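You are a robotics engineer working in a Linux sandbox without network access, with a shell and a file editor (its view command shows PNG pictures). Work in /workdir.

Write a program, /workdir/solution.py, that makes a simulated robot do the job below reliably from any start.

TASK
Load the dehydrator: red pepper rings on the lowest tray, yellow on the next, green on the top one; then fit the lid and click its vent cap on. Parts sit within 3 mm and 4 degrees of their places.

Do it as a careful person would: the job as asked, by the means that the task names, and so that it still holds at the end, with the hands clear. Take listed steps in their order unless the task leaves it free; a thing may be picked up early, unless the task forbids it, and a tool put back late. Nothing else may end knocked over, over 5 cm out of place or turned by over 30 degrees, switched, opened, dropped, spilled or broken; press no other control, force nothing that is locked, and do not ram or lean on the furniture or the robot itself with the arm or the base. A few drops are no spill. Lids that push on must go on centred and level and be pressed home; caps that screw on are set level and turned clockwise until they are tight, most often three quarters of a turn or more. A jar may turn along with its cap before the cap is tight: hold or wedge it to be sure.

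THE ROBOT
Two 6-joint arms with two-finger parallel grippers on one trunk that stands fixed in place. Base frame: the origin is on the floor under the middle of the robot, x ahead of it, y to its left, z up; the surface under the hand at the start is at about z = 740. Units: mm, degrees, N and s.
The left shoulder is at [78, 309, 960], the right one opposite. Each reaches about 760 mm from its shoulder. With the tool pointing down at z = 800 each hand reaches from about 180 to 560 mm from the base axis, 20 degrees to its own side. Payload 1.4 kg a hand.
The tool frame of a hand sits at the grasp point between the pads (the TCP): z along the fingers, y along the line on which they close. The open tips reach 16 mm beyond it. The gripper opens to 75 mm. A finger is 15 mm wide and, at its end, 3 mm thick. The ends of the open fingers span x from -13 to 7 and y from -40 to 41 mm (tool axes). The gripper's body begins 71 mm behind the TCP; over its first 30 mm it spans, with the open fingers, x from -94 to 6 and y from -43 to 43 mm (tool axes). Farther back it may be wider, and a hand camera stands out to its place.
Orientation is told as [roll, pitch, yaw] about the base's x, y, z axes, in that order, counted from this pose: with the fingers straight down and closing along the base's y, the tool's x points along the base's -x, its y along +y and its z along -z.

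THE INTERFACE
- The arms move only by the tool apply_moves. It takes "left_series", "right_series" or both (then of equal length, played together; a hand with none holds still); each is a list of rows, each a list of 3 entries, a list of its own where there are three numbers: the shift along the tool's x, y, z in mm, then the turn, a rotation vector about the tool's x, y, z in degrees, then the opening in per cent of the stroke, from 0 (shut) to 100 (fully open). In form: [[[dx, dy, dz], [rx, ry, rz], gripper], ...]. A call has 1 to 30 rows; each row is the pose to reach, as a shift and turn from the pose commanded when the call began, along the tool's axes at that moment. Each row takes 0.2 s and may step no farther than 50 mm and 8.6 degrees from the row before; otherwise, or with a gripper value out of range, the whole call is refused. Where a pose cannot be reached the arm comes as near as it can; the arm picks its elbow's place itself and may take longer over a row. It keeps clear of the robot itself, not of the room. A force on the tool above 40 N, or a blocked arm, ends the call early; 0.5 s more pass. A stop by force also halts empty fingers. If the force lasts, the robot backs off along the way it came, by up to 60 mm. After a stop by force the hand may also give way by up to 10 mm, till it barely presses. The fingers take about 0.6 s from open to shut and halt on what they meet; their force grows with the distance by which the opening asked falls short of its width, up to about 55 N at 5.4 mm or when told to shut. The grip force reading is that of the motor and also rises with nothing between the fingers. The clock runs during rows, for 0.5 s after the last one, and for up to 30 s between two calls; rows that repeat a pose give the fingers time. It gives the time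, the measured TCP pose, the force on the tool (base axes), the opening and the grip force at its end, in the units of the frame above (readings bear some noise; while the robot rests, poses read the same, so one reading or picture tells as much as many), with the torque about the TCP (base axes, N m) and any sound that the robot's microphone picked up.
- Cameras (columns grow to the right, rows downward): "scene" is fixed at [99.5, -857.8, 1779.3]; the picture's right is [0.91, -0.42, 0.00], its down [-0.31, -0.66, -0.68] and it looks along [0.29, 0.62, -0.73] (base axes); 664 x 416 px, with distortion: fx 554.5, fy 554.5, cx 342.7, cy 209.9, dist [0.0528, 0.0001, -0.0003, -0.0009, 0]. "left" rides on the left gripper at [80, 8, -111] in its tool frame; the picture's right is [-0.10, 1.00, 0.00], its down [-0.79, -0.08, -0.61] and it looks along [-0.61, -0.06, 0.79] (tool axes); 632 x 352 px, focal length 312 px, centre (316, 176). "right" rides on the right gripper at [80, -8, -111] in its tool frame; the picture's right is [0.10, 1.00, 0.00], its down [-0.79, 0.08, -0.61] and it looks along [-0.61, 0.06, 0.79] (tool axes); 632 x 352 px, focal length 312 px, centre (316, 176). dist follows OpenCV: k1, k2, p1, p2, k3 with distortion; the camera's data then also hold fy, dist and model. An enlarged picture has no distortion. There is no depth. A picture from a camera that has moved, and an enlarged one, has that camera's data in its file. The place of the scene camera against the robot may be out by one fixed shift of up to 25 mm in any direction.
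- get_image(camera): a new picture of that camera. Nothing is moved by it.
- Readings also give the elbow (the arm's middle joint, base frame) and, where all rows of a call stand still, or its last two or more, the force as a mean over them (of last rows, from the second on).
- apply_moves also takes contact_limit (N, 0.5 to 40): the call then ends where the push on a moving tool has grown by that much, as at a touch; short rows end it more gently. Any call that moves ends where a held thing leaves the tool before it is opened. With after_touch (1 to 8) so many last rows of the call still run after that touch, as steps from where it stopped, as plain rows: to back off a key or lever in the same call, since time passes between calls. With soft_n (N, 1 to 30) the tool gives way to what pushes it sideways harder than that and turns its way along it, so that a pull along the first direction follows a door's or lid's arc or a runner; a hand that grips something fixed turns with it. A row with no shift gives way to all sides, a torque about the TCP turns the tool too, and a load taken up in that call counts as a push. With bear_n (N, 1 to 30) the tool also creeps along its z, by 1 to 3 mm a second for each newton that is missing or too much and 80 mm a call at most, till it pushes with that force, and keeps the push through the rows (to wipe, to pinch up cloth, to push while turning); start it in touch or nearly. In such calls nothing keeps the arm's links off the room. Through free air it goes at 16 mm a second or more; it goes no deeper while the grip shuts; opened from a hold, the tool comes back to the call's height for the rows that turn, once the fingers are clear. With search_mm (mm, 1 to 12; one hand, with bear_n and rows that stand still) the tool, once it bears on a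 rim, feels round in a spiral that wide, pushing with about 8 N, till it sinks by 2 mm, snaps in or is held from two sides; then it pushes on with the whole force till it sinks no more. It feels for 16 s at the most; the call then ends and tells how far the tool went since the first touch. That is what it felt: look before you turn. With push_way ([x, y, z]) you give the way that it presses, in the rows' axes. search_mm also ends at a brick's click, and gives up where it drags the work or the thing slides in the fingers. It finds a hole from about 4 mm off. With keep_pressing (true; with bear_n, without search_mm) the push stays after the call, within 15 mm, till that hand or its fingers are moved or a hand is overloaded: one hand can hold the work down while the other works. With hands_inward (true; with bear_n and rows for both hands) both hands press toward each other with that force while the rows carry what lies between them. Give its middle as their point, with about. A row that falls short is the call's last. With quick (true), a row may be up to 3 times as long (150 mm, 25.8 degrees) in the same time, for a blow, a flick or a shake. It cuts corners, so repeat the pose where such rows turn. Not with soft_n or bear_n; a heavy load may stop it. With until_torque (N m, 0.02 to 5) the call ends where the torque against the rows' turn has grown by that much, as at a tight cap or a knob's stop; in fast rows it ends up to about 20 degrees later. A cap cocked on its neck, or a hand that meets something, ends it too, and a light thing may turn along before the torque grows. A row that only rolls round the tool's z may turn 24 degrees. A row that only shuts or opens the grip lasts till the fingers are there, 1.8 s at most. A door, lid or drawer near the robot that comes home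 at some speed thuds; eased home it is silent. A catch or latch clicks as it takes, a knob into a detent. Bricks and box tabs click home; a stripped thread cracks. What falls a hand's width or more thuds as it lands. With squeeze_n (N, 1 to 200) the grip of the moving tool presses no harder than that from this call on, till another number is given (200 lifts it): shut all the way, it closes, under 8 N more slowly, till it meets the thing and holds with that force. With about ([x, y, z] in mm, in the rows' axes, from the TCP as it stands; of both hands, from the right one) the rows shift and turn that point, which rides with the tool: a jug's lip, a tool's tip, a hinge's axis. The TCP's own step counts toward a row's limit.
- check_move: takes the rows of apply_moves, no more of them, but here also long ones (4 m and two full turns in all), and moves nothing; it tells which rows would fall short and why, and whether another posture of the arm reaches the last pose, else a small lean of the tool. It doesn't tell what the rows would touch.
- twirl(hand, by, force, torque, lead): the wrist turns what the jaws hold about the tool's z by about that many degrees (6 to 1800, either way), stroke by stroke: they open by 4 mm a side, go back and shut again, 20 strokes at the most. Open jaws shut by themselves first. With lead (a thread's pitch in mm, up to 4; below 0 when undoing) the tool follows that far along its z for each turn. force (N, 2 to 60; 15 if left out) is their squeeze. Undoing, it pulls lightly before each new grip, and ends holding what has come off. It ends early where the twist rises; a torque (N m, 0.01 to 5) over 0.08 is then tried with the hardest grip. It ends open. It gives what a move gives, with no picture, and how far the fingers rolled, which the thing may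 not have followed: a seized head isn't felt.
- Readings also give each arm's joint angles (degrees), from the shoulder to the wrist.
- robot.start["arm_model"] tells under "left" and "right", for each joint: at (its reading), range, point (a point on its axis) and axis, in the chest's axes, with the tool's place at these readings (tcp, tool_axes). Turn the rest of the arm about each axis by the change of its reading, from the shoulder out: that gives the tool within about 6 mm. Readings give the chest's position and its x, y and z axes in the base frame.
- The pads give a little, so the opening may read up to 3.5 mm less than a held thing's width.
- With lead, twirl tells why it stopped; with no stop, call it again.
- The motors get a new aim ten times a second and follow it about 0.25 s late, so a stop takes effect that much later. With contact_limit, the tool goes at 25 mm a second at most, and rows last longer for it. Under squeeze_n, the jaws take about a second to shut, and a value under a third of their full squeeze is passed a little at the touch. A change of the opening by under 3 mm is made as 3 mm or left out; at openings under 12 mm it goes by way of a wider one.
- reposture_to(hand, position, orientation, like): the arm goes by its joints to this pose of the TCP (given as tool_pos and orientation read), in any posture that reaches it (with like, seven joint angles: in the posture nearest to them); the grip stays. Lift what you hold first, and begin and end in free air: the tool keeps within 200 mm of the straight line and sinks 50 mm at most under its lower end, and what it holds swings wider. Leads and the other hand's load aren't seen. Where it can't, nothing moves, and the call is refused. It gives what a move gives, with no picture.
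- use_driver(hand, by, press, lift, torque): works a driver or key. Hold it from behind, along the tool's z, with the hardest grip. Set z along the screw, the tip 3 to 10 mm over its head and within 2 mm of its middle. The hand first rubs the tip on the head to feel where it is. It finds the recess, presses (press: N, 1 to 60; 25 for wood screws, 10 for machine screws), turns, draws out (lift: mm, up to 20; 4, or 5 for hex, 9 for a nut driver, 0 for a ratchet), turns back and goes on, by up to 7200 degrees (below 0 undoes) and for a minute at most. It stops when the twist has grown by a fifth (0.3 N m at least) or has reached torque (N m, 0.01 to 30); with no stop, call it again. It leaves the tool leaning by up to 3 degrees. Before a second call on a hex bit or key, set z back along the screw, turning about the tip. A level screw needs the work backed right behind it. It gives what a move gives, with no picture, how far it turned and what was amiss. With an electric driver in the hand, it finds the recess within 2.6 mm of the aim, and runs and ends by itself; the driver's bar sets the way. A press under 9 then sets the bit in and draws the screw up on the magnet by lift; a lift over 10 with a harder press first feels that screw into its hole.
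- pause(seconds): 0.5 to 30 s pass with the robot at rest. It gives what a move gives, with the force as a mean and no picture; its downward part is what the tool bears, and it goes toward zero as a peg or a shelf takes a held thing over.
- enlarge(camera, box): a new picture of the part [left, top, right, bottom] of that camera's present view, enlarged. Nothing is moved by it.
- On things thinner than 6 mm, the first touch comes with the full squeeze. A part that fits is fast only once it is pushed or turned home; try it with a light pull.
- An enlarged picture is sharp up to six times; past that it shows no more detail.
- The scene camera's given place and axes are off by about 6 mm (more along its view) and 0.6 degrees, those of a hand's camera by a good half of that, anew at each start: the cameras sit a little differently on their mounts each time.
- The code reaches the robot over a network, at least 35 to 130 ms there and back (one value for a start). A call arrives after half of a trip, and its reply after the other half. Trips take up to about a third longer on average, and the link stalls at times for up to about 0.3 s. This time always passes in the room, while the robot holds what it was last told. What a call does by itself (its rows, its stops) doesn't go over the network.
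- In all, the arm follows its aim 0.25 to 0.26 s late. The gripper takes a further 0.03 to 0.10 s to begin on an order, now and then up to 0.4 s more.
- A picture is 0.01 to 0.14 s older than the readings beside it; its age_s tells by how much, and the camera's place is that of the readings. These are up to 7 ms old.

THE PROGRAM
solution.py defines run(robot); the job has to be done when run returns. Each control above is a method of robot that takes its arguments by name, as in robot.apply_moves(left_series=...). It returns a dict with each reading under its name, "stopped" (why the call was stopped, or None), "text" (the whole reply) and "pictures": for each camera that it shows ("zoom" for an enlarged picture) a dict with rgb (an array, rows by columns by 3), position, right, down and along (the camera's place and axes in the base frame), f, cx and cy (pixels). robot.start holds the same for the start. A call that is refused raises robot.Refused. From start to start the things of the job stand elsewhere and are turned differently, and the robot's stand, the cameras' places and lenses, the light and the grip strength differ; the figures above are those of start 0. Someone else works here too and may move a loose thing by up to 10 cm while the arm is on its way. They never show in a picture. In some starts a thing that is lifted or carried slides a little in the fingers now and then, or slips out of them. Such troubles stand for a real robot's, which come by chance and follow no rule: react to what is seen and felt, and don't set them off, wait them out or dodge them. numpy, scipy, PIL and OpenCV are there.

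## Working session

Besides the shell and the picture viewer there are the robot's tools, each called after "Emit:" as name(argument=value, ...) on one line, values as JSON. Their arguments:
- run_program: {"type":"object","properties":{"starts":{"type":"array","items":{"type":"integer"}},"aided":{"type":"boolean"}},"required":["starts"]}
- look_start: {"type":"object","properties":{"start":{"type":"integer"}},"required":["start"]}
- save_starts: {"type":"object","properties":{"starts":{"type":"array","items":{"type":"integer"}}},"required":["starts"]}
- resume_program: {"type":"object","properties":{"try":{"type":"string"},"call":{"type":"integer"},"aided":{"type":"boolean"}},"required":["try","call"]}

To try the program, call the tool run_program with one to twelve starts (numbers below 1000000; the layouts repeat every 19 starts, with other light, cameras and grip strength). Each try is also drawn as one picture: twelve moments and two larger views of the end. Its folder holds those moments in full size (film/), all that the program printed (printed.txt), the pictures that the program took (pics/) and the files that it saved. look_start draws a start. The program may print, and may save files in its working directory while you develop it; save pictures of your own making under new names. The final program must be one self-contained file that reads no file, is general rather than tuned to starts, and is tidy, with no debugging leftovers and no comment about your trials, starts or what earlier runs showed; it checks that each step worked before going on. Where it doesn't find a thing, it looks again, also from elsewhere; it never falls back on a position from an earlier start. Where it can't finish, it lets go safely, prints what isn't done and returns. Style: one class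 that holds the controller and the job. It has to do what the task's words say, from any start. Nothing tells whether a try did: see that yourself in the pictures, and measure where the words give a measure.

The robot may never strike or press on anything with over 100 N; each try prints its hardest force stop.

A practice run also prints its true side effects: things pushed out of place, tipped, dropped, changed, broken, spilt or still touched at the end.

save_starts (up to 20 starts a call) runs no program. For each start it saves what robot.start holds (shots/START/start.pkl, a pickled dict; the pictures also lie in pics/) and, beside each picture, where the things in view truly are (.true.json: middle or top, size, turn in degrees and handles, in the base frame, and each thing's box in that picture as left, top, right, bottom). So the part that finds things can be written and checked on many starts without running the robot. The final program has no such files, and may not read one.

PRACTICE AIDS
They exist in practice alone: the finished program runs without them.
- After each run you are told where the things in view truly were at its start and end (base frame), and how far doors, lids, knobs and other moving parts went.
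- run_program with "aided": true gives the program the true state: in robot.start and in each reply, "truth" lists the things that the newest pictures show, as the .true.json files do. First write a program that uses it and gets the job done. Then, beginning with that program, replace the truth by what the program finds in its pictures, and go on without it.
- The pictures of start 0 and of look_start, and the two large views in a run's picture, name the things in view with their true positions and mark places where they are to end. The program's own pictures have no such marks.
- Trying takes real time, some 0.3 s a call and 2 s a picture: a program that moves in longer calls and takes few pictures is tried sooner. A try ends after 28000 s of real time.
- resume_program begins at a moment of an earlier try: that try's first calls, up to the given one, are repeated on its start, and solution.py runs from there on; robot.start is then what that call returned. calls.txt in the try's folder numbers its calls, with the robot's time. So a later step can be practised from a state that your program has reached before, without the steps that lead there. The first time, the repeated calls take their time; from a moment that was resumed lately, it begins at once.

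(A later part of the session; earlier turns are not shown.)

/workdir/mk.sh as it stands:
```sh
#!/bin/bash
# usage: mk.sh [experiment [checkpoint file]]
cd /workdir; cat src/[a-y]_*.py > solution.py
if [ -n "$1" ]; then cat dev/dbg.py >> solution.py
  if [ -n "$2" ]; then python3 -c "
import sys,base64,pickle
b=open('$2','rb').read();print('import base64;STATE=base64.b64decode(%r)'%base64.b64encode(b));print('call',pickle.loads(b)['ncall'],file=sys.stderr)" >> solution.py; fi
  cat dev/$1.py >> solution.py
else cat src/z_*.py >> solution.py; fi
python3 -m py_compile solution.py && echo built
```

```bash
cd /workdir; grep -n "force\|STOPPED\|TEXT\|FAILED\|^>\|grip" runs/051*/log.txt | cut -c1-150
```

```text
1:>turn_over 265 left red [414.3 264.9 815.5] yaw 91.0 lean 0.0
2:>take 265 left red [414.3 264.9 815.5] yaw 91.0 lean 0.0 cost 5.1 tilt 0
6:   grip 271 0 -> 54.3 5.5
8:>set_down 273 left red [410. -15. 766.] yaw -135.0 lean 0.0
10:   grip 278 66.3 -> 66.1 0.1
11:   grip 283 0 -> 49.8 7.0
12:   grip 289 75.0 -> 74.9 0.1
13:   grip 294 0 -> 49.8 7.8
14:   grip 299 75.0 -> 74.5 0.0
15:>inspect 300 left red [410. -15. 766.] yaw 45.0 lean 0.4
16:>check_rings 304 red
22:>inspect 306 left red [411.1 -27.3 758.3] yaw -46.7 lean 2.0
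23:>take 308 left red [413.5 -26.2 758.6] yaw -45.7 lean 3.1 cost 3.2 tilt 5
27:   grip 318 0 -> 49.0 9.1
30:>guide 322 left red [412.8 262.8 814.7] yaw 0.5 lean 0.0 
39:   grip 331 61.0 -> 61.2 0.1
40:>check_rings 332 red
47:>in_place 338 red [412.5 185.7 815.4] yaw 0.1 lean 0.3 
50:>in_place 342 red [489.7 265.2 814.7] yaw 0.9 lean 0.2 
53:>in_place 346 red [491.6 185.5 815.2] yaw 0.3 lean 0.2 
56:>in_place 350 red [415.2 264.2 817.5] yaw 0.3 lean 0.7 
59:<in_place FAILED
62:>turn_over 358 left red [412.  262.4 816.6] yaw 0.3 lean 0.7
63:>take 358 left red [412.  262.4 816.6] yaw 0.3 lean 0.7 cost 4.2 tilt 0
67:   grip 368 0 -> 54.3 6.3
69:>set_down 370 left red [350. -45. 766.] yaw 30.0 lean 0.0
71:   grip 375 66.3 -> 66.1 0.0
72:   grip 380 0 -> 49.8 6.9
73:   grip 385 75.0 -> 74.9 0.1
74:   grip 391 0 -> 49.4 5.1
75:   grip 396 75.0 -> 74.5 0.1
76:>inspect 397 left red [350. -45. 766.] yaw 29.9 lean 1.1
77:>inspect 400 left red [358.6 -43.5 766.1] yaw 28.8 lean 1.9
78:>take 402 left red [357.8 -43.6 766.2] yaw 28.9 lean 1.7 cost 3.5 tilt 5
82:   grip 408 0 -> 50.5 3.9
85:>guide 412 left red [411.5 263.  814.6] yaw 90.5 lean 0.0 
96:   grip 425 62.5 -> 62.3 0.1
97:>check_rings 426 red
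103:>in_place 428 red [413.9 186.  815.2] yaw 0.2 lean 0.2 
106:>in_place 432 red [490.1 264.  815.5] yaw -0.3 lean 0.0 
109:>in_place 436 red [491.5 185.9 815. ] yaw 1.0 lean 0.1 
112:>in_place 440 red [414.5 263.2 819.2] yaw 92.4 lean 0.9 
```

```bash
cd /workdir && ./mk.sh && cp solution.py dev/sol_052.py && rm -rf dev/src_052 && cp -r src dev/src_052 && diff -r dev/src_047 src | grep '^[<>]' | cut -c1-200; awk '{ if (length($0) > 150) print FILENAME": "FNR": "length($0) }' solution.py | head -20; cat dev/meas046.py; cat dev/fin.py
```

```text
built
> # How a ring is fitted to a picture where it must lie flat on a tray.
> LYING_FLAT = dict(spread=(0.02, 0.02 * DEG), turns=np.arange(-6, 7, 3) * DEG)
< # A pepper ring's outer and inner edges as (radius at the four notches, bulge of the lobes, height).
< RING_EDGES = ((24.3, 3.3, 0), (19.55, 2.9, 0), (23.2, 3.3, -16), (19.35, 2.9, -16))
> # A ring is turned over by taking it, standing it on its edge, taking it anew and laying it down: the tilt of
> # the fingers and the height of the ring's middle each time, and the place of that middle in the tool's frame.
> SWING_TILTS, SWING_HEIGHTS, PINCH = np.array([50, -40, 50, -30]) * DEG, np.array([8, 24, 26, 12]), np.array([3.0, 0.0, 12.0])
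> 
> # A pepper ring's outer and inner edges as (radius at the four notches, bulge of the lobes, height). It tapers.
> RING_EDGES = dict.fromkeys(COLOURS, ((24.3, 3.3, 0), (19.55, 2.9, 0), (23.2, 3.3, -16), (19.35, 2.9, -16)))
> RING_EDGES['upturned'] = ((23.2, 3.3, 0), (19.35, 2.9, 0), (24.3, 3.3, -16), (19.55, 2.9, -16))
<         self.outlines = {kind: self.outline(kind) for kind in COUNT}
>         self.outlines = {kind: self.outline(kind) for kind in (*RING_EDGES, *CIRCLES)}
<         if kind in COLOURS:
>         if kind in RING_EDGES:
<             for notch, bulge, z in RING_EDGES:
>             for notch, bulge, z in RING_EDGES[kind]:
<         if thing.kind in COLOURS:
>         if thing.kind in RING_EDGES:
<         stiffness = np.diag(1 / np.array([50, 50, spread[0], spread[1], spread[1], 1 if start.kind in COLOURS + ('cap',) else 1e-3]) ** 2)
>         stiffness = np.diag(1 / np.array([50, 50, spread[0], spread[1], spread[1], 1 if start.kind in (*RING_EDGES, 'cap') else 1e-3]) ** 2)
<         """The colour of a fitted ring, by its top or its wall; None if too little of it fits and looks like pepper."""
>         """The colour of a fitted ring, by its top or its wall; None if too little of it fits and looks like pepper.
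> 
>         Yellow that is too bright for the camera's red looks green, so no such pixel counts as green."""
<                 best, share = np.maximum(colours + 1 - colours[:, 2:] / 2, 1)[pepper], pepper.mean()
<         return None if best is None else COLOURS[np.searchsorted((0.45, 1.0), np.median(best[:, 1] / best[:, 0]))]
>                 best, share = colours[pepper], pepper.mean()
>         if best is None:
>             return None
>         red, green, _ = np.maximum(best + 1 - best[:, 2:] / 2, 1).T
>         hues = np.minimum(green / red, np.where(best[:, 0] > 240 * view.arm.white[0], 0.9, np.inf))
>         return COLOURS[np.searchsorted((0.45, 1.0), np.median(hues))]
>     def plan_swings(self, arm, ring):
>         """A free spot with room for turning a ring over, and the four tool poses that do it."""
>         headings = np.arange(0, 360, 15) * DEG
>         rot = self.tool_axes(headings[:, None], SWING_TILTS)
>         for spot in self.free_spots(ring.kind, ring.pos):
>             pos = spot.pos + np.outer(SWING_HEIGHTS - HEIGHT[ring.kind], UP) - rot @ PINCH
>             cost = self.pose_costs(arm, pos, rot, STROKE, [], 5.0).sum(1)
>             if cost.min() < np.inf:
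>                 best = cost.argmin()
>                 return Record(kind=ring.kind, pos=spot.pos, rot=self.turn(2, headings[best])), list(zip(pos[best], rot[best]))
>         raise Trouble(f'there is no room to turn a {NAMES[ring.kind]} over')
> 
<     def offset(self, ring, place):
<         """How far a ring is off its place, as a share of what is aimed for."""
<         turn = self.wrap(self.heading((place.rot.T @ ring.rot)[:, 0]), SYMMETRY[ring.kind])
<         return max(self.gap(ring.pos, place.pos) / RING_SHIFT, abs(turn) / RING_TURN)
>     def offset(self, ring):
>         """How far a ring is off the nearest place, as a share of what is aimed for."""
>         shift = min(self.gap(ring.pos, place.pos) for place in self.ring_places(ring.kind))
>         turn = self.wrap(self.heading((self.base.rot.T @ ring.rot)[:, 0]), SYMMETRY[ring.kind])
>         return max(shift / RING_SHIFT, abs(turn) / RING_TURN)
<     def in_place(self, ring, place, leeway):
<         """Measures a ring and the top tray from close by, and tells whether the ring lies well enough."""
>     def close_up(self, ring):
>         """Measures the top tray from close by; returns an enlarged picture of a ring on it and that ring laid flat."""
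<         shift = view and self.refit_stack(view)
<         if shift is None:
>         if view is None or self.refit_stack(view) is None:
>             return None, None
>         flat = Record(kind=ring.kind, pos=np.r_[ring.pos[:2], self.ring_places(ring.kind)[0].pos[2]], rot=self.level(ring.rot))
>         return self.look(self.left, flat.pos, 34), flat
> 
>     def in_place(self, ring, leeway):
>         view, flat = self.close_up(ring)
>         if not (view and self.refit(view, flat, 3, **LYING_FLAT)):
>             return False
>         ring.pos, ring.rot = flat.pos, flat.rot
>         return self.offset(ring) < leeway + 0.3 * ring.placed
> 
>     def is_upturned(self, ring):
>         """Whether a ring on the top tray lies upside down, which its taper shows."""
>         view, flat = self.close_up(ring)
>         if view is None:
<         place.pos = place.pos + shift
<         ring.pos, ring.rot = np.r_[ring.pos[:2], place.pos[2]], self.level(ring.rot)
<         seen = self.refit(self.look(self.left, ring.pos, 34), ring, 3, (0.02, 0.02 * DEG), np.arange(-6, 7, 3) * DEG)
<         return seen and self.offset(ring, place) < leeway + 0.3 * ring.placed
>         upright, upturned = (self.locate(view, Record(kind=kind, pos=flat.pos, rot=flat.rot), 8, **LYING_FLAT) for kind in (ring.kind, 'upturned'))
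>         return upturned.match > max(upright.match + 0.1, 0.35)
<         self.things += [ring for ring in unseen if ring.placed and self.has_room(ring)]
>         self.things += [ring for ring in unseen if self.has_room(ring) and (ring.placed or self.is_upturned(ring))]
<             place = min(self.ring_places(colour), key=lambda place: self.gap(place.pos, ring.pos))
<             if not ring.placed or self.offset(ring, place) > 3 or len(rings) == COUNT[colour]:
<                 ring.placed = ring.kind == colour and self.offset(ring, place) < 6 and self.in_place(ring, place, leeway)
>             if not ring.placed or self.offset(ring) > 3 or len(rings) == COUNT[colour]:
>                 ring.placed = ring.kind == colour and self.offset(ring) < 6 and self.in_place(ring, leeway)
<         """Opens the fingers and draws them off upward; the thing is loose again."""
>         """Opens the fingers, less far if they would jam in a tray, and draws them off upward; the thing is loose again."""
>         if arm.opening < arm.grip - 0.8:
>             self.set_grip(arm, arm.opening - 4)
>     def turn_over(self, arm, ring):
>         """Sets an upturned ring on the table and turns it by two swings of the hand, between which it stands on its edge."""
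>         spot, poses = self.plan_swings(arm, ring)
>         grip = self.best_grip(arm, ring, spot)
>         if grip.cost == np.inf or not self.take(arm, ring, grip):
>             return
>         if not self.set_down(arm, spot):
>             self.set_aside(arm)
>             return
>         ring, arm.grip = self.things[-1], STROKE
>         ring.pos = spot.pos + (2 * RADIUS[ring.kind] - HEIGHT[ring.kind]) * UP
>         for (pos, rot), opening in zip(poses, (0, STROKE, 0, STROKE)):
>             self.hover(arm, pos, rot)
>             self.move_to(arm, pos + 8 * UP, rot)
>             self.move_to(arm, pos, rot, learning=0)
>             self.set_grip(arm, opening, squeeze_n=RING_GRIP.squeeze)
>             self.rise(arm)
>             if arm.opening < WIDTH[ring.kind] - 9:
>                 break
>         ring.pos, arm.grip = spot.pos, STROKE
>         self.inspect(arm, ring)
> 
>             if self.clearance(arm, pose[0][None], pose[1][None], self.hand_balls(arm, arm.opening + 4))[0] < -1.5:
>                 return False
<         if not (on_top or self.inspect(arm, choice.thing)):
>         if not (on_top or self.inspect(arm, choice.thing)) or choice.thing.kind != kind:
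>             for ring in self.loose(colour):
>                 if self.is_on_top(ring) and self.is_upturned(ring):
>                     self.turn_over(self.left, ring)
solution.py: 594: 152
import numpy as np
D={
134:((340,315,-93),[(340,315,-41),(340,314,-132),(341,314,-13)],[(299,278,87),(381,352,87),(378,275,-4),(303,355,87),(300,278,-91),(381,352,88),(305,354,86),(377,273,178),(299,277,-4),(376,274,-3),(381,352,-3),(304,355,86)]),
135:((440,220,-87),[(440,220,-47),(440,219,-67),(440,219,-47)],[(403,179,-177),(476,260,-88),(481,183,91),(400,255,-86),(400,257,92),(481,182,93),(404,179,5),(477,261,-86),(481,183,93),(404,180,-87),(476,261,-177),(400,255,93)]),
136:((463,318,-90),[(464,319,-40),(463,318,29),(463,317,-19)],[(503,357,1),(425,280,0),(501,279,-90),(424,357,-91),(502,357,180),(425,279,2),(424,356,89),(502,279,-180),(501,356,0),(425,354,89),(502,279,-179),(425,279,-179)]),
137:((454,262,-95),[(454,261,-55),(454,262,35),(453,261,-25)],[(411,225,-97),(489,220,177),(495,297,-4),(418,303,86),(418,303,85),(490,219,-4),(412,225,175),(495,297,-4),(490,221,176),(497,298,175),(421,303,83),(413,227,87)]),
138:((467,219,-93),[(468,218,-34),(468,220,-52),(468,220,-32)],[(506,178,88),(431,260,88),(508,255,-3),(426,182,-95),(431,260,178),(508,257,-93),(427,183,87),(506,179,-92),(431,260,177),(509,256,87),(429,183,-91),(507,179,179)]),
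139:((509,362,-89),[(509,363,-29),(508,363,-29),(508,363,-8)],[(471,322,-91),(548,325,-179),(546,402,-178),(470,401,91),(469,401,91),(545,403,91),(470,324,-179),(547,325,91),(549,326,-178),(547,403,91),(471,324,-1),(470,401,90)]),
140:((505,263,-89),[(506,263,-39),(505,263,-59),(505,263,-29)],[(466,301,179),(544,302,1),(545,224,90),(467,223,-179),(468,224,-180),(545,225,-89),(467,301,89),(544,303,1),(544,302,-178),(544,226,-87),(467,224,91),(466,301,89)]),
141:((511,286,-91),[(510,286,-32),(510,287,-41),(510,287,157)],[(472,327,89),(549,324,89),(547,246,178),(470,249,89),(471,249,179),(551,325,-91),(472,326,87),(547,247,178),(470,248,-2),(549,324,88),(547,247,179),(473,326,-93)]),
142:((460,206,1),[(461,205,-40),(460,205,-149),(461,206,-28)],[(499,244,90),(423,242,92),(501,166,1),(421,165,179),(421,243,90),(422,167,-89),(501,167,91),(499,245,-179),(498,245,-178),(422,167,-176),(499,168,91),(420,242,90)]),
143:((441,212,-82),[(442,212,-41),(441,212,-53),(442,213,-23)],[(485,179,99),(398,247,99),(474,255,-82),(409,168,98),(398,245,96),(473,256,97),(484,179,-172),(408,169,-174),(399,246,97),(474,257,-83),(408,169,7),(486,180,-171)]),
}
w=lambda a,p:(a+p/2)%p-p/2
for s,(b,T,R) in D.items():
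    P=[np.array(b[:2])+55*np.array([np.cos(a),np.sin(a)]) for a in np.radians(b[2]+45+90*np.arange(4))]
    e=[min(np.hypot(*(p-r[:2])) for p in P) for r in R]
    print(s,'trays %.1f mm %d deg'%(max(np.hypot(t[0]-b[0],t[1]-b[1]) for t in T),max(abs(w(t[2]-b[2],10)) for t in T)),'rings max %.1f mean %.1f mm, %d deg'%(max(e),np.mean(e),max(abs(w(r[2]-b[2],90)) for r in R)), np.round(e,1))
print('pattern fit: shift of each layer, turn of pattern, residual')
for s,(b,T,R) in D.items():
    P=np.array([55*np.array([np.cos(a),np.sin(a)]) for a in np.radians(b[2]+45+90*np.arange(4))])
    r=np.array(R,float)[:,:2]-b[:2];p=P[[np.linalg.norm(P-x,axis=1).argmin() for x in r]];e=r-p
    tang=(p[:,0]*e[:,1]-p[:,1]*e[:,0])/55
    print(s,'shift',e.reshape(3,4,2).mean(1).round(1).tolist(),'turn %.2f deg'%np.degrees(tang.mean()/55),'radial %.2f'%((p*e).sum(1).mean()/55),'ring yaw mean %.1f'%np.mean([w(x[2]-b[2],90) for x in R]))
# fin.py RUN: crops of the last film frame about the dehydrator
import sys,glob,json,numpy as np,cv2
from PIL import Image,ImageDraw
ims=[]
for R in sorted(glob.glob(f'/workdir/runs/{sys.argv[1]}*')):
    f=sorted(glob.glob(R+'/film/*.png'))[-1];im=Image.open(f).convert('RGB')
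    s=im.width/664
    c=im.crop((int(230*s),int(20*s),int(430*s),int(220*s))).resize((320,320),Image.LANCZOS)
    ImageDraw.Draw(c).text((3,3),R[-12:],fill=(255,255,0));ims.append(c)
M=Image.new('RGB',(320*4,320*((len(ims)+3)//4)))
for k,c in enumerate(ims): M.paste(c,(k%4*320,k//4*320))
M.save('/workdir/dev/m1.png')
```

Emit:
run_program(starts=[163,164,165,166,167,168,169,170,171,172], aided=false)

```text
start 163: the program ran to its end; ended at 2115 s after 1071 calls; force stops 0; side effects: none; picture: runs/052_start163/film.png
truly, at the start (base frame, mm): dehydrator base middle [463.0, 218.0, 771.0], turned -90.0 degrees; drying tray middle [339.0, 442.0, 757.0], turned 0.0 degrees; red pepper ring middle [431.0, -51.0, 758.0], turned 121.0 degrees; red pepper ring middle [343.0, -55.0, 758.0], turned 23.0 degrees; red pepper ring middle [349.0, -135.0, 758.0], turned 5.0 degrees; red pepper ring middle [404.0, 35.0, 758.0], turned 63.0 degrees; drying tray middle [385.0, 694.0, 757.0], turned 4.0 degrees; yellow pepper ring middle [646.0, 88.0, 748.0], turned 100.0 degrees; yellow pepper ring middle [458.0, -258.0, 758.0], turned 75.0 degrees; yellow pepper ring middle [312.0, -334.0, 748.0], turned -123.0 degrees; yellow pepper ring middle [638.0, -307.0, 748.0], turned -179.0 degrees; drying tray middle [576.0, 480.0, 757.0], turned 14.0 degrees; green pepper ring middle [425.0, -152.0, 758.0], turned -59.0 degrees; green pepper ring middle [341.0, -226.0, 758.0], turned 32.0 degrees; green pepper ring middle [502.0, 56.0, 758.0], turned 121.0 degrees; green pepper ring middle [513.0, -148.0, 758.0], turned 51.0 degrees
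truly, at the end (base frame, mm): dehydrator base middle [463.0, 218.0, 771.0], turned -90.0 degrees; drying tray middle [463.0, 219.0, 812.0], turned -40.0 degrees; red pepper ring middle [502.0, 258.0, 807.0], turned 90.0 degrees; red pepper ring middle [424.0, 257.0, 807.0], turned 90.0 degrees; red pepper ring middle [502.0, 180.0, 807.0], turned 1.0 degrees; red pepper ring middle [425.0, 181.0, 807.0], turned 91.0 degrees; drying tray middle [463.0, 219.0, 839.0], turned -60.0 degrees; yellow pepper ring middle [501.0, 259.0, 834.0], turned 90.0 degrees; yellow pepper ring middle [425.0, 181.0, 834.0], turned -179.0 degrees; yellow pepper ring middle [424.0, 257.0, 834.0], turned -1.0 degrees; yellow pepper ring middle [502.0, 181.0, 834.0], turned -90.0 degrees; drying tray middle [462.0, 219.0, 866.0], turned -10.0 degrees; green pepper ring middle [500.0, 258.0, 861.0], turned -1.0 degrees; green pepper ring middle [501.0, 181.0, 861.0], turned 91.0 degrees; green pepper ring middle [424.0, 180.0, 861.0], turned -89.0 degrees; green pepper ring middle [424.0, 258.0, 861.0], turned 89.0 degrees

start 164: the program ran to its end; ended at 2153 s after 1261 calls; force stops 0; side effects: none; picture: runs/052_start164/film.png
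truly, at the start (base frame, mm): dehydrator base middle [463.0, 268.0, 771.0], turned -90.0 degrees; drying tray middle [329.0, 498.0, 757.0], turned 0.0 degrees; red pepper ring middle [389.0, -110.0, 758.0], turned 149.0 degrees; red pepper ring middle [282.0, -29.0, 758.0], turned 26.0 degrees; red pepper ring middle [489.0, -115.0, 758.0], turned 172.0 degrees; red pepper ring middle [279.0, 57.0, 758.0], turned 56.0 degrees; drying tray middle [352.0, 735.0, 757.0], turned 5.0 degrees; yellow pepper ring middle [377.0, 102.0, 758.0], turned 91.0 degrees; yellow pepper ring middle [376.0, -196.0, 758.0], turned 28.0 degrees; yellow pepper ring middle [285.0, -113.0, 758.0], turned 38.0 degrees; yellow pepper ring middle [490.0, -227.0, 758.0], turned -79.0 degrees; drying tray middle [565.0, 499.0, 757.0], turned 4.0 degrees; green pepper ring middle [633.0, 176.0, 748.0], turned -84.0 degrees; green pepper ring middle [344.0, -268.0, 753.0], turned 151.0 degrees; green pepper ring middle [502.0, 105.0, 755.0], turned 54.0 degrees; green pepper ring middle [371.0, -23.0, 758.0], turned 67.0 degrees
truly, at the end (base frame, mm): dehydrator base middle [463.0, 268.0, 771.0], turned -90.0 degrees; drying tray middle [463.0, 268.0, 812.0], turned -41.0 degrees; red pepper ring middle [502.0, 306.0, 807.0], turned 178.0 degrees; red pepper ring middle [425.0, 307.0, 807.0], turned 91.0 degrees; red pepper ring middle [502.0, 230.0, 807.0], turned 179.0 degrees; red pepper ring middle [424.0, 230.0, 807.0], turned 91.0 degrees; drying tray middle [462.0, 268.0, 839.0], turned -50.0 degrees; yellow pepper ring middle [425.0, 306.0, 834.0], turned 88.0 degrees; yellow pepper ring middle [502.0, 306.0, 834.0], turned 89.0 degrees; yellow pepper ring middle [423.0,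 230.0, 834.0], turned 89.0 degrees; yellow pepper ring middle [501.0, 229.0, 834.0], turned -90.0 degrees; drying tray middle [462.0, 268.0, 866.0], turned -21.0 degrees; green pepper ring middle [502.0, 307.0, 861.0], turned -90.0 degrees; green pepper ring middle [501.0, 230.0, 861.0], turned 90.0 degrees; green pepper ring middle [424.0, 230.0, 861.0], turned -178.0 degrees; green pepper ring middle [423.0, 306.0, 861.0], turned 88.0 degrees

start 165: the program ran to its end; ended at 2195 s after 1231 calls; force stops 0; side effects: none; picture: runs/052_start165/film.png
truly, at the start (base frame, mm): dehydrator base middle [413.0, 268.0, 771.0], turned -90.0 degrees; drying tray middle [303.0, 510.0, 757.0], turned 4.0 degrees; red pepper ring middle [322.0, -78.0, 758.0], turned 8.0 degrees; red pepper ring middle [435.0, 17.0, 758.0], turned -87.0 degrees; red pepper ring middle [466.0, -81.0, 755.0], turned -165.0 degrees; red pepper ring middle [444.0, 98.0, 758.0], turned -110.0 degrees; drying tray middle [308.0, 746.0, 757.0], turned 7.0 degrees; yellow pepper ring middle [586.0, 228.0, 748.0], turned 22.0 degrees; yellow pepper ring middle [374.0, -284.0, 748.0], turned -155.0 degrees; yellow pepper ring middle [255.0, -148.0, 758.0], turned 83.0 degrees; yellow pepper ring middle [498.0, -238.0, 748.0], turned 113.0 degrees; drying tray middle [623.0, 638.0, 757.0], turned -179.0 degrees; green pepper ring middle [540.0, 69.0, 748.0], turned 162.0 degrees; green pepper ring middle [246.0, -265.0, 748.0], turned -133.0 degrees; green pepper ring middle [329.0, 93.0, 758.0], turned -175.0 degrees; green pepper ring middle [307.0, 15.0, 758.0], turned -20.0 degrees
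truly, at the end (base frame, mm): dehydrator base middle [447.0, 329.0, 771.0], turned -94.0 degrees; drying tray middle [447.0, 330.0, 812.0], turned -36.0 degrees; red pepper ring middle [412.0, 371.0, 807.0], turned 85.0 degrees; red pepper ring middle [490.0, 366.0, 807.0], turned -4.0 degrees; red pepper ring middle [483.0, 287.0, 807.0], turned 175.0 degrees; red pepper ring middle [405.0, 293.0, 807.0], turned -96.0 degrees; drying tray middle [447.0, 330.0, 839.0], turned -45.0 degrees; yellow pepper ring middle [405.0, 293.0, 834.0], turned 176.0 degrees; yellow pepper ring middle [411.0, 371.0, 834.0], turned -94.0 degrees; yellow pepper ring middle [489.0, 367.0, 834.0], turned 175.0 degrees; yellow pepper ring middle [483.0, 288.0, 834.0], turned 176.0 degrees; drying tray middle [446.0, 331.0, 866.0], turned 156.0 degrees; green pepper ring middle [483.0, 290.0, 861.0], turned 176.0 degrees; green pepper ring middle [410.0, 372.0, 861.0], turned -94.0 degrees; green pepper ring middle [406.0, 294.0, 861.0], turned -93.0 degrees; green pepper ring middle [488.0, 367.0, 861.0], turned 86.0 degrees

start 166: the program ran to its end; ended at 2274 s after 1264 calls; force stops 0; side effects: none; picture: runs/052_start166/film.png
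truly, at the start (base frame, mm): dehydrator base middle [419.0, 291.0, 771.0], turned -90.0 degrees; drying tray middle [293.0, 513.0, 757.0], turned 0.0 degrees; red pepper ring middle [336.0, 0.0, 758.0], turned -179.0 degrees; red pepper ring middle [237.0, 24.0, 758.0], turned 21.0 degrees; red pepper ring middle [538.0, 120.0, 748.0], turned 123.0 degrees; red pepper ring middle [240.0, 111.0, 758.0], turned 51.0 degrees; drying tray middle [308.0, 746.0, 757.0], turned 7.0 degrees; yellow pepper ring middle [316.0, -137.0, 758.0], turned -116.0 degrees; yellow pepper ring middle [456.0, -256.0, 748.0], turned -95.0 degrees; yellow pepper ring middle [233.0, -59.0, 758.0], turned 33.0 degrees; yellow pepper ring middle [400.0, -93.0, 758.0], turned 20.0 degrees; drying tray middle [547.0, 633.0, 757.0], turned 179.0 degrees; green pepper ring middle [408.0, 17.0, 758.0], turned 10.0 degrees; green pepper ring middle [230.0, -210.0, 754.0], turned 90.0 degrees; green pepper ring middle [442.0, 119.0, 758.0], turned -53.0 degrees; green pepper ring middle [586.0, -238.0, 748.0], turned -159.0 degrees
truly, at the end (base frame, mm): dehydrator base middle [503.0, 316.0, 771.0], turned -88.0 degrees; drying tray middle [502.0, 317.0, 812.0], turned -38.0 degrees; red pepper ring middle [463.0, 353.0, 807.0], turned -90.0 degrees; red pepper ring middle [465.0, 277.0, 807.0], turned 92.0 degrees; red pepper ring middle [540.0, 357.0, 807.0], turned -178.0 degrees; red pepper ring middle [541.0, 279.0, 807.0], turned -179.0 degrees; drying tray middle [501.0, 317.0, 839.0], turned -48.0 degrees; yellow pepper ring middle [539.0, 356.0, 834.0], turned 1.0 degrees; yellow pepper ring middle [542.0, 279.0, 834.0], turned -89.0 degrees; yellow pepper ring middle [464.0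, 277.0, 834.0], turned 91.0 degrees; yellow pepper ring middle [463.0, 354.0, 834.0], turned 90.0 degrees; drying tray middle [502.0, 316.0, 866.0], turned 152.0 degrees; green pepper ring middle [461.0, 353.0, 861.0], turned 1.0 degrees; green pepper ring middle [539.0, 355.0, 861.0], turned -179.0 degrees; green pepper ring middle [464.0, 277.0, 861.0], turned 1.0 degrees; green pepper ring middle [540.0, 278.0, 861.0], turned -1.0 degrees

start 167: the program ran to its end; ended at 2613 s after 1533 calls; force stops 0; side effects: none; picture: runs/052_start167/film.png
truly, at the start (base frame, mm): dehydrator base middle [414.0, 324.0, 771.0], turned -90.0 degrees; drying tray middle [285.0, 568.0, 757.0], turned -9.0 degrees; red pepper ring middle [367.0, -232.0, 748.0], turned 178.0 degrees; red pepper ring middle [332.0, 45.0, 758.0], turned 115.0 degrees; red pepper ring middle [445.0, -55.0, 758.0], turned -173.0 degrees; red pepper ring middle [239.0, 122.0, 758.0], turned 53.0 degrees; drying tray middle [317.0, 805.0, 757.0], turned -180.0 degrees; yellow pepper ring middle [410.0, 170.0, 758.0], turned -9.0 degrees; yellow pepper ring middle [390.0, -143.0, 758.0], turned -173.0 degrees; yellow pepper ring middle [326.0, -48.0, 758.0], turned -74.0 degrees; yellow pepper ring middle [521.0, -201.0, 748.0], turned -81.0 degrees; drying tray middle [579.0, 671.0, 757.0], turned 9.0 degrees; green pepper ring middle [435.0, 32.0, 758.0], turned 42.0 degrees; green pepper ring middle [256.0, -240.0, 748.0], turned -90.0 degrees; green pepper ring middle [294.0, -129.0, 758.0], turned 85.0 degrees; dehydrator lid middle [627.0, -26.0, 759.0], turned -10.0 degrees
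truly, at the end (base frame, mm): dehydrator base middle [414.0, 324.0, 771.0], turned -90.0 degrees; drying tray middle [415.0, 323.0, 812.0], turned -60.0 degrees; red pepper ring middle [453.0, 285.0, 807.0], turned -89.0 degrees; red pepper ring middle [376.0, 284.0, 807.0], turned 179.0 degrees; red pepper ring middle [453.0, 363.0, 807.0], turned -90.0 degrees; red pepper ring middle [376.0, 363.0, 807.0], turned 89.0 degrees; drying tray middle [415.0, 323.0, 839.0], turned 120.0 degrees; yellow pepper ring middle [376.0, 362.0, 834.0], turned 0.0 degrees; yellow pepper ring middle [454.0, 363.0, 834.0], turned -90.0 degrees; yellow pepper ring middle [376.0, 286.0, 834.0], turned 1.0 degrees; yellow pepper ring middle [454.0, 285.0, 834.0], turned 0.0 degrees; drying tray middle [414.0, 324.0, 866.0], turned -31.0 degrees; green pepper ring middle [375.0, 286.0, 861.0], turned 90.0 degrees; green pepper ring middle [452.0, 285.0, 861.0], turned -1.0 degrees; green pepper ring middle [376.0, 363.0, 861.0], turned 88.0 degrees; green pepper ring middle [453.0, 363.0, 861.0], turned -180.0 degrees
The right hand missed or lost a lid; looking for it.

start 168: the program ran to its end; ended at 2243 s after 1108 calls; force stops 0; side effects: none; picture: runs/052_start168/film.png
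truly, at the start (base frame, mm): dehydrator base middle [480.0, 260.0, 771.0], turned -89.0 degrees; drying tray middle [321.0, 511.0, 757.0], turned -4.0 degrees; red pepper ring middle [375.0, -100.0, 758.0], turned 10.0 degrees; red pepper ring middle [289.0, -14.0, 758.0], turned 23.0 degrees; red pepper ring middle [461.0, -99.0, 758.0], turned 73.0 degrees; red pepper ring middle [289.0, 72.0, 758.0], turned 53.0 degrees; drying tray middle [363.0, 739.0, 757.0], turned 2.0 degrees; yellow pepper ring middle [593.0, 82.0, 748.0], turned 94.0 degrees; yellow pepper ring middle [375.0, -185.0, 758.0], turned 26.0 degrees; yellow pepper ring middle [292.0, -284.0, 748.0], turned -179.0 degrees; yellow pepper ring middle [451.0, -291.0, 748.0], turned -89.0 degrees; drying tray middle [563.0, 556.0, 757.0], turned -4.0 degrees; green pepper ring middle [275.0, 224.0, 748.0], turned -12.0 degrees; green pepper ring middle [288.0, -185.0, 758.0], turned 33.0 degrees; green pepper ring middle [503.0, 96.0, 758.0], turned 167.0 degrees; green pepper ring middle [378.0, -12.0, 758.0], turned 65.0 degrees
truly, at the end (base frame, mm): dehydrator base middle [480.0, 260.0, 771.0], turned -89.0 degrees; drying tray middle [480.0, 260.0, 812.0], turned -51.0 degrees; red pepper ring middle [519.0, 222.0, 807.0], turned 1.0 degrees; red pepper ring middle [442.0, 222.0, 807.0], turned 91.0 degrees; red pepper ring middle [519.0, 299.0, 807.0], turned 90.0 degrees; red pepper ring middle [441.0, 299.0, 807.0], turned 92.0 degrees; drying tray middle [480.0, 260.0, 839.0], turned -59.0 degrees; yellow pepper ring middle [519.0, 221.0, 834.0], turned 90.0 degrees; yellow pepper ring middle [517.0, 299.0, 834.0], turned 91.0 degrees; yellow pepper ring middle [441.0, 298.0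, 834.0], turned -91.0 degrees; yellow pepper ring middle [441.0, 221.0, 834.0], turned 1.0 degrees; drying tray middle [479.0, 260.0, 866.0], turned -39.0 degrees; green pepper ring middle [441.0, 220.0, 861.0], turned 91.0 degrees; green pepper ring middle [517.0, 299.0, 861.0], turned 91.0 degrees; green pepper ring middle [518.0, 222.0, 861.0], turned -91.0 degrees; green pepper ring middle [440.0, 299.0, 861.0], turned 91.0 degrees
truly, parts that move: door lever turns from 0 (shut) to 40 (open) degrees: -0 at the start, -0 to -0 on the way, -0 at the end

start 169: the program ran to its end; ended at 1835 s after 984 calls; force stops 0; side effects: none; picture: runs/052_start169/film.png
truly, at the start (base frame, mm): dehydrator base middle [413.0, 218.0, 771.0], turned -90.0 degrees; drying tray middle [288.0, 448.0, 757.0], turned -3.0 degrees; red pepper ring middle [337.0, -114.0, 758.0], turned -101.0 degrees; red pepper ring middle [409.0, 59.0, 758.0], turned -10.0 degrees; red pepper ring middle [462.0, -323.0, 748.0], turned 1.0 degrees; red pepper ring middle [430.0, -153.0, 758.0], turned -143.0 degrees; drying tray middle [266.0, 704.0, 757.0], turned 67.0 degrees; yellow pepper ring middle [578.0, 86.0, 748.0], turned 165.0 degrees; yellow pepper ring middle [325.0, -235.0, 758.0], turned 26.0 degrees; yellow pepper ring middle [238.0, -148.0, 758.0], turned 36.0 degrees; yellow pepper ring middle [324.0, -329.0, 748.0], turned 163.0 degrees; drying tray middle [536.0, 573.0, 757.0], turned -4.0 degrees; green pepper ring middle [411.0, -64.0, 758.0], turned 12.0 degrees; green pepper ring middle [238.0, -235.0, 758.0], turned 33.0 degrees; green pepper ring middle [498.0, 61.0, 748.0], turned -69.0 degrees; green pepper ring middle [319.0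, -21.0, 758.0], turned 179.0 degrees
truly, at the end (base frame, mm): dehydrator base middle [413.0, 218.0, 771.0], turned -90.0 degrees; drying tray middle [413.0, 218.0, 812.0], turned -40.0 degrees; red pepper ring middle [375.0, 257.0, 807.0], turned -92.0 degrees; red pepper ring middle [451.0, 179.0, 807.0], turned 0.0 degrees; red pepper ring middle [374.0, 180.0, 807.0], turned 91.0 degrees; red pepper ring middle [451.0, 256.0, 807.0], turned -90.0 degrees; drying tray middle [413.0, 218.0, 839.0], turned 0.0 degrees; yellow pepper ring middle [452.0, 179.0, 834.0], turned 90.0 degrees; yellow pepper ring middle [452.0, 257.0, 834.0], turned 89.0 degrees; yellow pepper ring middle [375.0, 256.0, 834.0], turned 88.0 degrees; yellow pepper ring middle [374.0, 179.0, 834.0], turned -89.0 degrees; drying tray middle [412.0, 217.0, 866.0], turned -40.0 degrees; green pepper ring middle [452.0, 178.0, 861.0], turned 0.0 degrees; green pepper ring middle [452.0, 255.0, 861.0], turned -180.0 degrees; green pepper ring middle [375.0, 178.0, 861.0], turned 90.0 degrees; green pepper ring middle [374.0, 255.0, 861.0], turned -179.0 degrees

start 170: the program ran to its end; ended at 1943 s after 1039 calls; force stops 0; side effects: none; picture: runs/052_start170/film.png
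truly, at the start (base frame, mm): dehydrator base middle [440.0, 274.0, 771.0], turned -91.0 degrees; drying tray middle [334.0, 538.0, 757.0], turned 1.0 degrees; red pepper ring middle [375.0, -76.0, 758.0], turned 12.0 degrees; red pepper ring middle [285.0, 6.0, 758.0], turned 25.0 degrees; red pepper ring middle [500.0, -35.0, 758.0], turned 142.0 degrees; red pepper ring middle [281.0, 92.0, 758.0], turned 56.0 degrees; drying tray middle [453.0, 787.0, 757.0], turned -80.0 degrees; yellow pepper ring middle [368.0, 95.0, 758.0], turned 84.0 degrees; yellow pepper ring middle [511.0, -217.0, 754.0], turned 26.0 degrees; yellow pepper ring middle [287.0, -78.0, 758.0], turned 38.0 degrees; yellow pepper ring middle [429.0, -261.0, 748.0], turned 3.0 degrees; drying tray middle [571.0, 517.0, 757.0], turned 11.0 degrees; green pepper ring middle [585.0, 105.0, 748.0], turned -179.0 degrees; green pepper ring middle [315.0, -266.0, 748.0], turned -4.0 degrees; green pepper ring middle [509.0, 50.0, 757.0], turned -137.0 degrees; green pepper ring middle [373.0, 11.0, 758.0], turned 67.0 degrees
truly, at the end (base frame, mm): dehydrator base middle [440.0, 274.0, 771.0], turned -91.0 degrees; drying tray middle [440.0, 274.0, 812.0], turned -40.0 degrees; red pepper ring middle [401.0, 237.0, 807.0], turned 89.0 degrees; red pepper ring middle [401.0, 313.0, 807.0], turned 91.0 degrees; red pepper ring middle [479.0, 313.0, 807.0], turned -180.0 degrees; red pepper ring middle [479.0, 235.0, 807.0], turned 91.0 degrees; drying tray middle [440.0, 275.0, 866.0], turned -130.0 degrees; yellow pepper ring middle [477.0, 237.0, 834.0], turned 89.0 degrees; yellow pepper ring middle [479.0, 314.0, 834.0], turned -90.0 degrees; yellow pepper ring middle [401.0, 314.0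, 834.0], turned 89.0 degrees; yellow pepper ring middle [400.0, 236.0, 834.0], turned 90.0 degrees; drying tray middle [440.0, 275.0, 839.0], turned -10.0 degrees; green pepper ring middle [478.0, 237.0, 861.0], turned 180.0 degrees; green pepper ring middle [401.0, 237.0, 861.0], turned 90.0 degrees; green pepper ring middle [478.0, 314.0, 861.0], turned -90.0 degrees; green pepper ring middle [401.0, 314.0, 861.0], turned 89.0 degrees

start 171: the program ran to its end; ended at 2990 s after 1603 calls; force stops 0; side effects: none; picture: runs/052_start171/film.png
truly, at the start (base frame, mm): dehydrator base middle [513.0, 168.0, 771.0], turned -90.0 degrees; drying tray middle [374.0, 406.0, 757.0], turned -4.0 degrees; red pepper ring middle [420.0, -213.0, 758.0], turned 95.0 degrees; red pepper ring middle [327.0, -104.0, 758.0], turned 25.0 degrees; red pepper ring middle [515.0, -211.0, 758.0], turned -164.0 degrees; red pepper ring middle [331.0, 30.0, 758.0], turned -35.0 degrees; drying tray middle [408.0, 646.0, 757.0], turned 7.0 degrees; yellow pepper ring middle [459.0, -300.0, 758.0], turned -155.0 degrees; yellow pepper ring middle [376.0, -375.0, 748.0], turned -81.0 degrees; yellow pepper ring middle [546.0, -372.0, 748.0], turned -77.0 degrees; drying tray middle [619.0, 422.0, 757.0], turned 5.0 degrees; green pepper ring middle [683.0, 56.0, 748.0], turned -60.0 degrees; green pepper ring middle [333.0, -275.0, 758.0], turned 35.0 degrees; green pepper ring middle [413.0, -58.0, 758.0], turned 1.0 degrees; green pepper ring middle [500.0, -133.0, 758.0], turned 165.0 degrees; dehydrator lid middle [744.0, -228.0, 759.0], turned -40.0 degrees
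truly, at the end (base frame, mm): dehydrator base middle [513.0, 168.0, 771.0], turned -90.0 degrees; drying tray middle [513.0, 169.0, 812.0], turned -40.0 degrees; red pepper ring middle [552.0, 207.0, 807.0], turned 178.0 degrees; red pepper ring middle [474.0, 207.0, 807.0], turned 90.0 degrees; red pepper ring middle [553.0, 130.0, 807.0], turned -2.0 degrees; red pepper ring middle [475.0, 130.0, 807.0], turned 0.0 degrees; drying tray middle [514.0, 168.0, 839.0], turned -61.0 degrees; yellow pepper ring middle [475.0, 207.0, 834.0], turned 89.0 degrees; yellow pepper ring middle [475.0, 129.0, 834.0], turned -89.0 degrees; yellow pepper ring middle [551.0, 129.0, 834.0], turned 180.0 degrees; yellow pepper ring middle [553.0, 207.0, 834.0], turned -91.0 degrees; drying tray middle [513.0, 168.0, 866.0], turned -20.0 degrees; green pepper ring middle [552.0, 207.0, 861.0], turned -1.0 degrees; green pepper ring middle [474.0, 129.0, 861.0], turned -89.0 degrees; green pepper ring middle [475.0, 207.0, 861.0], turned 0.0 degrees; green pepper ring middle [552.0, 129.0, 861.0], turned 180.0 degrees

start 172: the program ran to its end; ended at 1934 s after 1047 calls; force stops 0; side effects: none; picture: runs/052_start172/film.png
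truly, at the start (base frame, mm): dehydrator base middle [413.0, 318.0, 771.0], turned -90.0 degrees; drying tray middle [283.0, 585.0, 757.0], turned 3.0 degrees; red pepper ring middle [329.0, -63.0, 758.0], turned 12.0 degrees; red pepper ring middle [520.0, -46.0, 748.0], turned 88.0 degrees; red pepper ring middle [514.0, -160.0, 748.0], turned -173.0 degrees; red pepper ring middle [236.0, 106.0, 758.0], turned 55.0 degrees; drying tray middle [323.0, 835.0, 757.0], turned -81.0 degrees; yellow pepper ring middle [349.0, 149.0, 758.0], turned -151.0 degrees; yellow pepper ring middle [331.0, -148.0, 758.0], turned 28.0 degrees; yellow pepper ring middle [241.0, -65.0, 758.0], turned 37.0 degrees; yellow pepper ring middle [419.0, -193.0, 758.0], turned 128.0 degrees; drying tray middle [526.0, 580.0, 757.0], turned 14.0 degrees; green pepper ring middle [456.0, 54.0, 758.0], turned -10.0 degrees; green pepper ring middle [274.0, -234.0, 748.0], turned -56.0 degrees; green pepper ring middle [583.0, 377.0, 748.0], turned -30.0 degrees; green pepper ring middle [328.0, 24.0, 758.0], turned 67.0 degrees
truly, at the end (base frame, mm): dehydrator base middle [413.0, 318.0, 771.0], turned -90.0 degrees; drying tray middle [413.0, 318.0, 812.0], turned -50.0 degrees; red pepper ring middle [374.0, 280.0, 807.0], turned 91.0 degrees; red pepper ring middle [452.0, 357.0, 807.0], turned 90.0 degrees; red pepper ring middle [452.0, 279.0, 807.0], turned -1.0 degrees; red pepper ring middle [374.0, 357.0, 807.0], turned 89.0 degrees; drying tray middle [414.0, 317.0, 866.0], turned -139.0 degrees; yellow pepper ring middle [452.0, 357.0, 834.0], turned -90.0 degrees; yellow pepper ring middle [374.0, 356.0, 834.0], turned -179.0 degrees; yellow pepper ring middle [375.0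, 280.0, 834.0], turned 180.0 degrees; yellow pepper ring middle [453.0, 280.0, 834.0], turned -180.0 degrees; drying tray middle [414.0, 318.0, 839.0], turned -20.0 degrees; green pepper ring middle [452.0, 356.0, 861.0], turned 90.0 degrees; green pepper ring middle [452.0, 279.0, 861.0], turned -1.0 degrees; green pepper ring middle [375.0, 355.0, 861.0], turned 180.0 degrees; green pepper ring middle [374.0, 279.0, 861.0], turned -179.0 degrees
```

```bash
cd /workdir && cmp solution.py dev/sol_052.py && echo same && cat > dev/meas052.py <<'EOF'
import numpy as np
D={
163:((463,218,-90),[(463,219,-40),(463,219,-60),(462,219,-10)],[(502,258,90),(424,257,90),(502,180,1),(425,181,91),(501,259,90),(425,181,-179),(424,257,-1),(502,181,-90),(500,258,-1),(501,181,91),(424,180,-89),(424,258,89)]),
164:((463,268,-90),[(463,268,-41),(462,268,-50),(462,268,-21)],[(502,306,178),(425,307,91),(502,230,179),(424,230,91),(425,306,88),(502,306,89),(423,230,89),(501,229,-90),(502,307,-90),(501,230,90),(424,230,-178),(423,306,88)]),
165:((447,329,-94),[(447,330,-36),(447,330,-45),(446,331,156)],[(412,371,85),(490,366,-4),(483,287,175),(405,293,-96),(405,293,176),(411,371,-94),(489,367,175),(483,288,176),(483,290,176),(410,372,-94),(406,294,-93),(488,367,86)]),
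166:((503,316,-88),[(502,317,-38),(501,317,-48),(502,316,152)],[(463,353,-90),(465,277,92),(540,357,-178),(541,279,-179),(539,356,1),(542,279,-89),(464,277,91),(463,354,90),(461,353,1),(539,355,-179),(464,277,1),(540,278,-1)]),
167:((414,324,-90),[(415,323,-60),(415,323,120),(414,324,-31)],[(453,285,-89),(376,284,179),(453,363,-90),(376,363,89),(376,362,0),(454,363,-90),(376,286,1),(454,285,0),(375,286,90),(452,285,-1),(376,363,88),(453,363,-180)]),
168:((480,260,-89),[(480,260,-51),(480,260,-59),(479,260,-39)],[(519,222,1),(442,222,91),(519,299,90),(441,299,92),(519,221,90),(517,299,91),(441,298,-91),(441,221,1),(441,220,91),(517,299,91),(518,222,-91),(440,299,91)]),
169:((413,218,-90),[(413,218,-40),(413,218,0),(412,217,-40)],[(375,257,-92),(451,179,0),(374,180,91),(451,256,-90),(452,179,90),(452,257,89),(375,256,88),(374,179,-89),(452,178,0),(452,255,-180),(375,178,90),(374,255,-179)]),
170:((440,274,-91),[(440,274,-40),(440,275,-10),(440,275,-130)],[(401,237,89),(401,313,91),(479,313,-180),(479,235,91),(477,237,89),(479,314,-90),(401,314,89),(400,236,90),(478,237,180),(401,237,90),(478,314,-90),(401,314,89)]),
171:((513,168,-90),[(513,169,-40),(514,168,-61),(513,168,-20)],[(552,207,178),(474,207,90),(553,130,-2),(475,130,0),(475,207,89),(475,129,-89),(551,129,180),(553,207,-91),(552,207,-1),(474,129,-89),(475,207,0),(552,129,180)]),
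172:((413,318,-90),[(413,318,-50),(414,318,-20),(414,317,-139)],[(374,280,91),(452,357,90),(452,279,-1),(374,357,89),(452,357,-90),(374,356,-179),(375,280,180),(453,280,-180),(452,356,90),(452,279,-1),(375,355,180),(374,279,-179)]),
}
w=lambda a,p:(a+p/2)%p-p/2
for s,(b,T,R) in D.items():
    P=[np.array(b[:2])+55*np.array([np.cos(a),np.sin(a)]) for a in np.radians(b[2]+45+90*np.arange(4))]
    e=[min(np.hypot(*(p-r[:2])) for p in P) for r in R]
    print(s,'trays %.1f mm %d deg'%(max(np.hypot(t[0]-b[0],t[1]-b[1]) for t in T),max(abs(w(t[2]-b[2],10)) for t in T)),'rings max %.1f mean %.1f mm, %d deg'%(max(e),np.mean(e),max(abs(w(r[2]-b[2],90)) for r in R)), np.round(e,1))
EOF
python3 dev/meas052.py; for d in runs/052*; do echo $d: $(cat $d/printed.txt); done; python3 dev/fin.py 052
python3 - <<'EOF'
import glob
from PIL import Image, ImageDraw
ims=[]
for R in sorted(glob.glob('/workdir/runs/052*')):
    f=sorted(glob.glob(R+'/pics/*.png'), key=lambda p:int(p.split('/')[-1].split('_')[0]))[-1]
    im=Image.open(f).convert('RGB').resize((400,223)); ImageDraw.Draw(im).text((3,3),R[-3:]+' '+f.split('/')[-1],fill=(255,0,255)); ims.append(im)
M=Image.new('RGB',(1600,223*3))
for k,c in enumerate(ims): M.paste(c,(k%4*400,k//4*223))
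M.save('/workdir/dev/m2.png')
EOF
```

```text
same
163 trays 1.4 mm 0 deg rings max 2.3 mean 1.4 mm, 1 deg [1.1 0.2 0.9 2.1 2.3 2.1 0.2 1.9 2.2 2.1 0.9 1.1]
164 trays 1.0 mm 1 deg rings max 1.4 mean 1.0 mm, 2 deg [0.9 0.9 0.9 0.9 1.3 0.9 1.4 0.9 0.2 1.3 0.9 1.4]
165 trays 2.2 mm 2 deg rings max 2.5 mean 1.2 mm, 2 deg [1.2 1.8 0.5 0.5 0.5 0.5 2.  0.5 2.5 1.8 1.2 2. ]
166 trays 2.2 mm 0 deg rings max 3.3 mean 1.6 mm, 3 deg [0.6 1.3 0.9 2.3 1.5 1.3 1.9 0.5 1.8 1.9 1.9 3.3]
167 trays 1.4 mm 1 deg rings max 1.4 mean 0.9 mm, 2 deg [0.2 1.4 0.2 0.9 1.3 1.1 1.3 1.1 0.9 0.9 0.9 0.2]
168 trays 1.0 mm 2 deg rings max 1.6 mean 1.1 mm, 2 deg [0.6 1.6 1.  1.  1.  1.3 0.6 1.  0.9 1.3 1.6 0.9]
169 trays 1.4 mm 0 deg rings max 1.9 mean 1.0 mm, 2 deg [0.9 0.9 0.9 1.3 0.2 0.2 1.3 0.2 1.1 1.9 1.4 1.9]
170 trays 1.0 mm 1 deg rings max 2.8 mean 1.5 mm, 2 deg [1.3 1.  1.  1.  2.8 1.9 0.9 0.5 2.6 1.3 2.4 0.9]
171 trays 1.0 mm 1 deg rings max 1.4 mean 0.7 mm, 2 deg [0.2 0.2 1.4 1.3 0.9 0.9 0.9 1.1 0.2 0.2 0.9 0.2]
172 trays 1.4 mm 1 deg rings max 2.1 mean 0.7 mm, 1 deg [0.9 0.2 0.2 0.2 0.2 0.9 1.3 1.4 0.9 0.2 2.1 0.2]
runs/052_start163:
runs/052_start164:
runs/052_start165:
runs/052_start166:
runs/052_start167: The right hand missed or lost a lid; looking for it.
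runs/052_start168:
runs/052_start169:
runs/052_start170:
runs/052_start171:
runs/052_start172:
```

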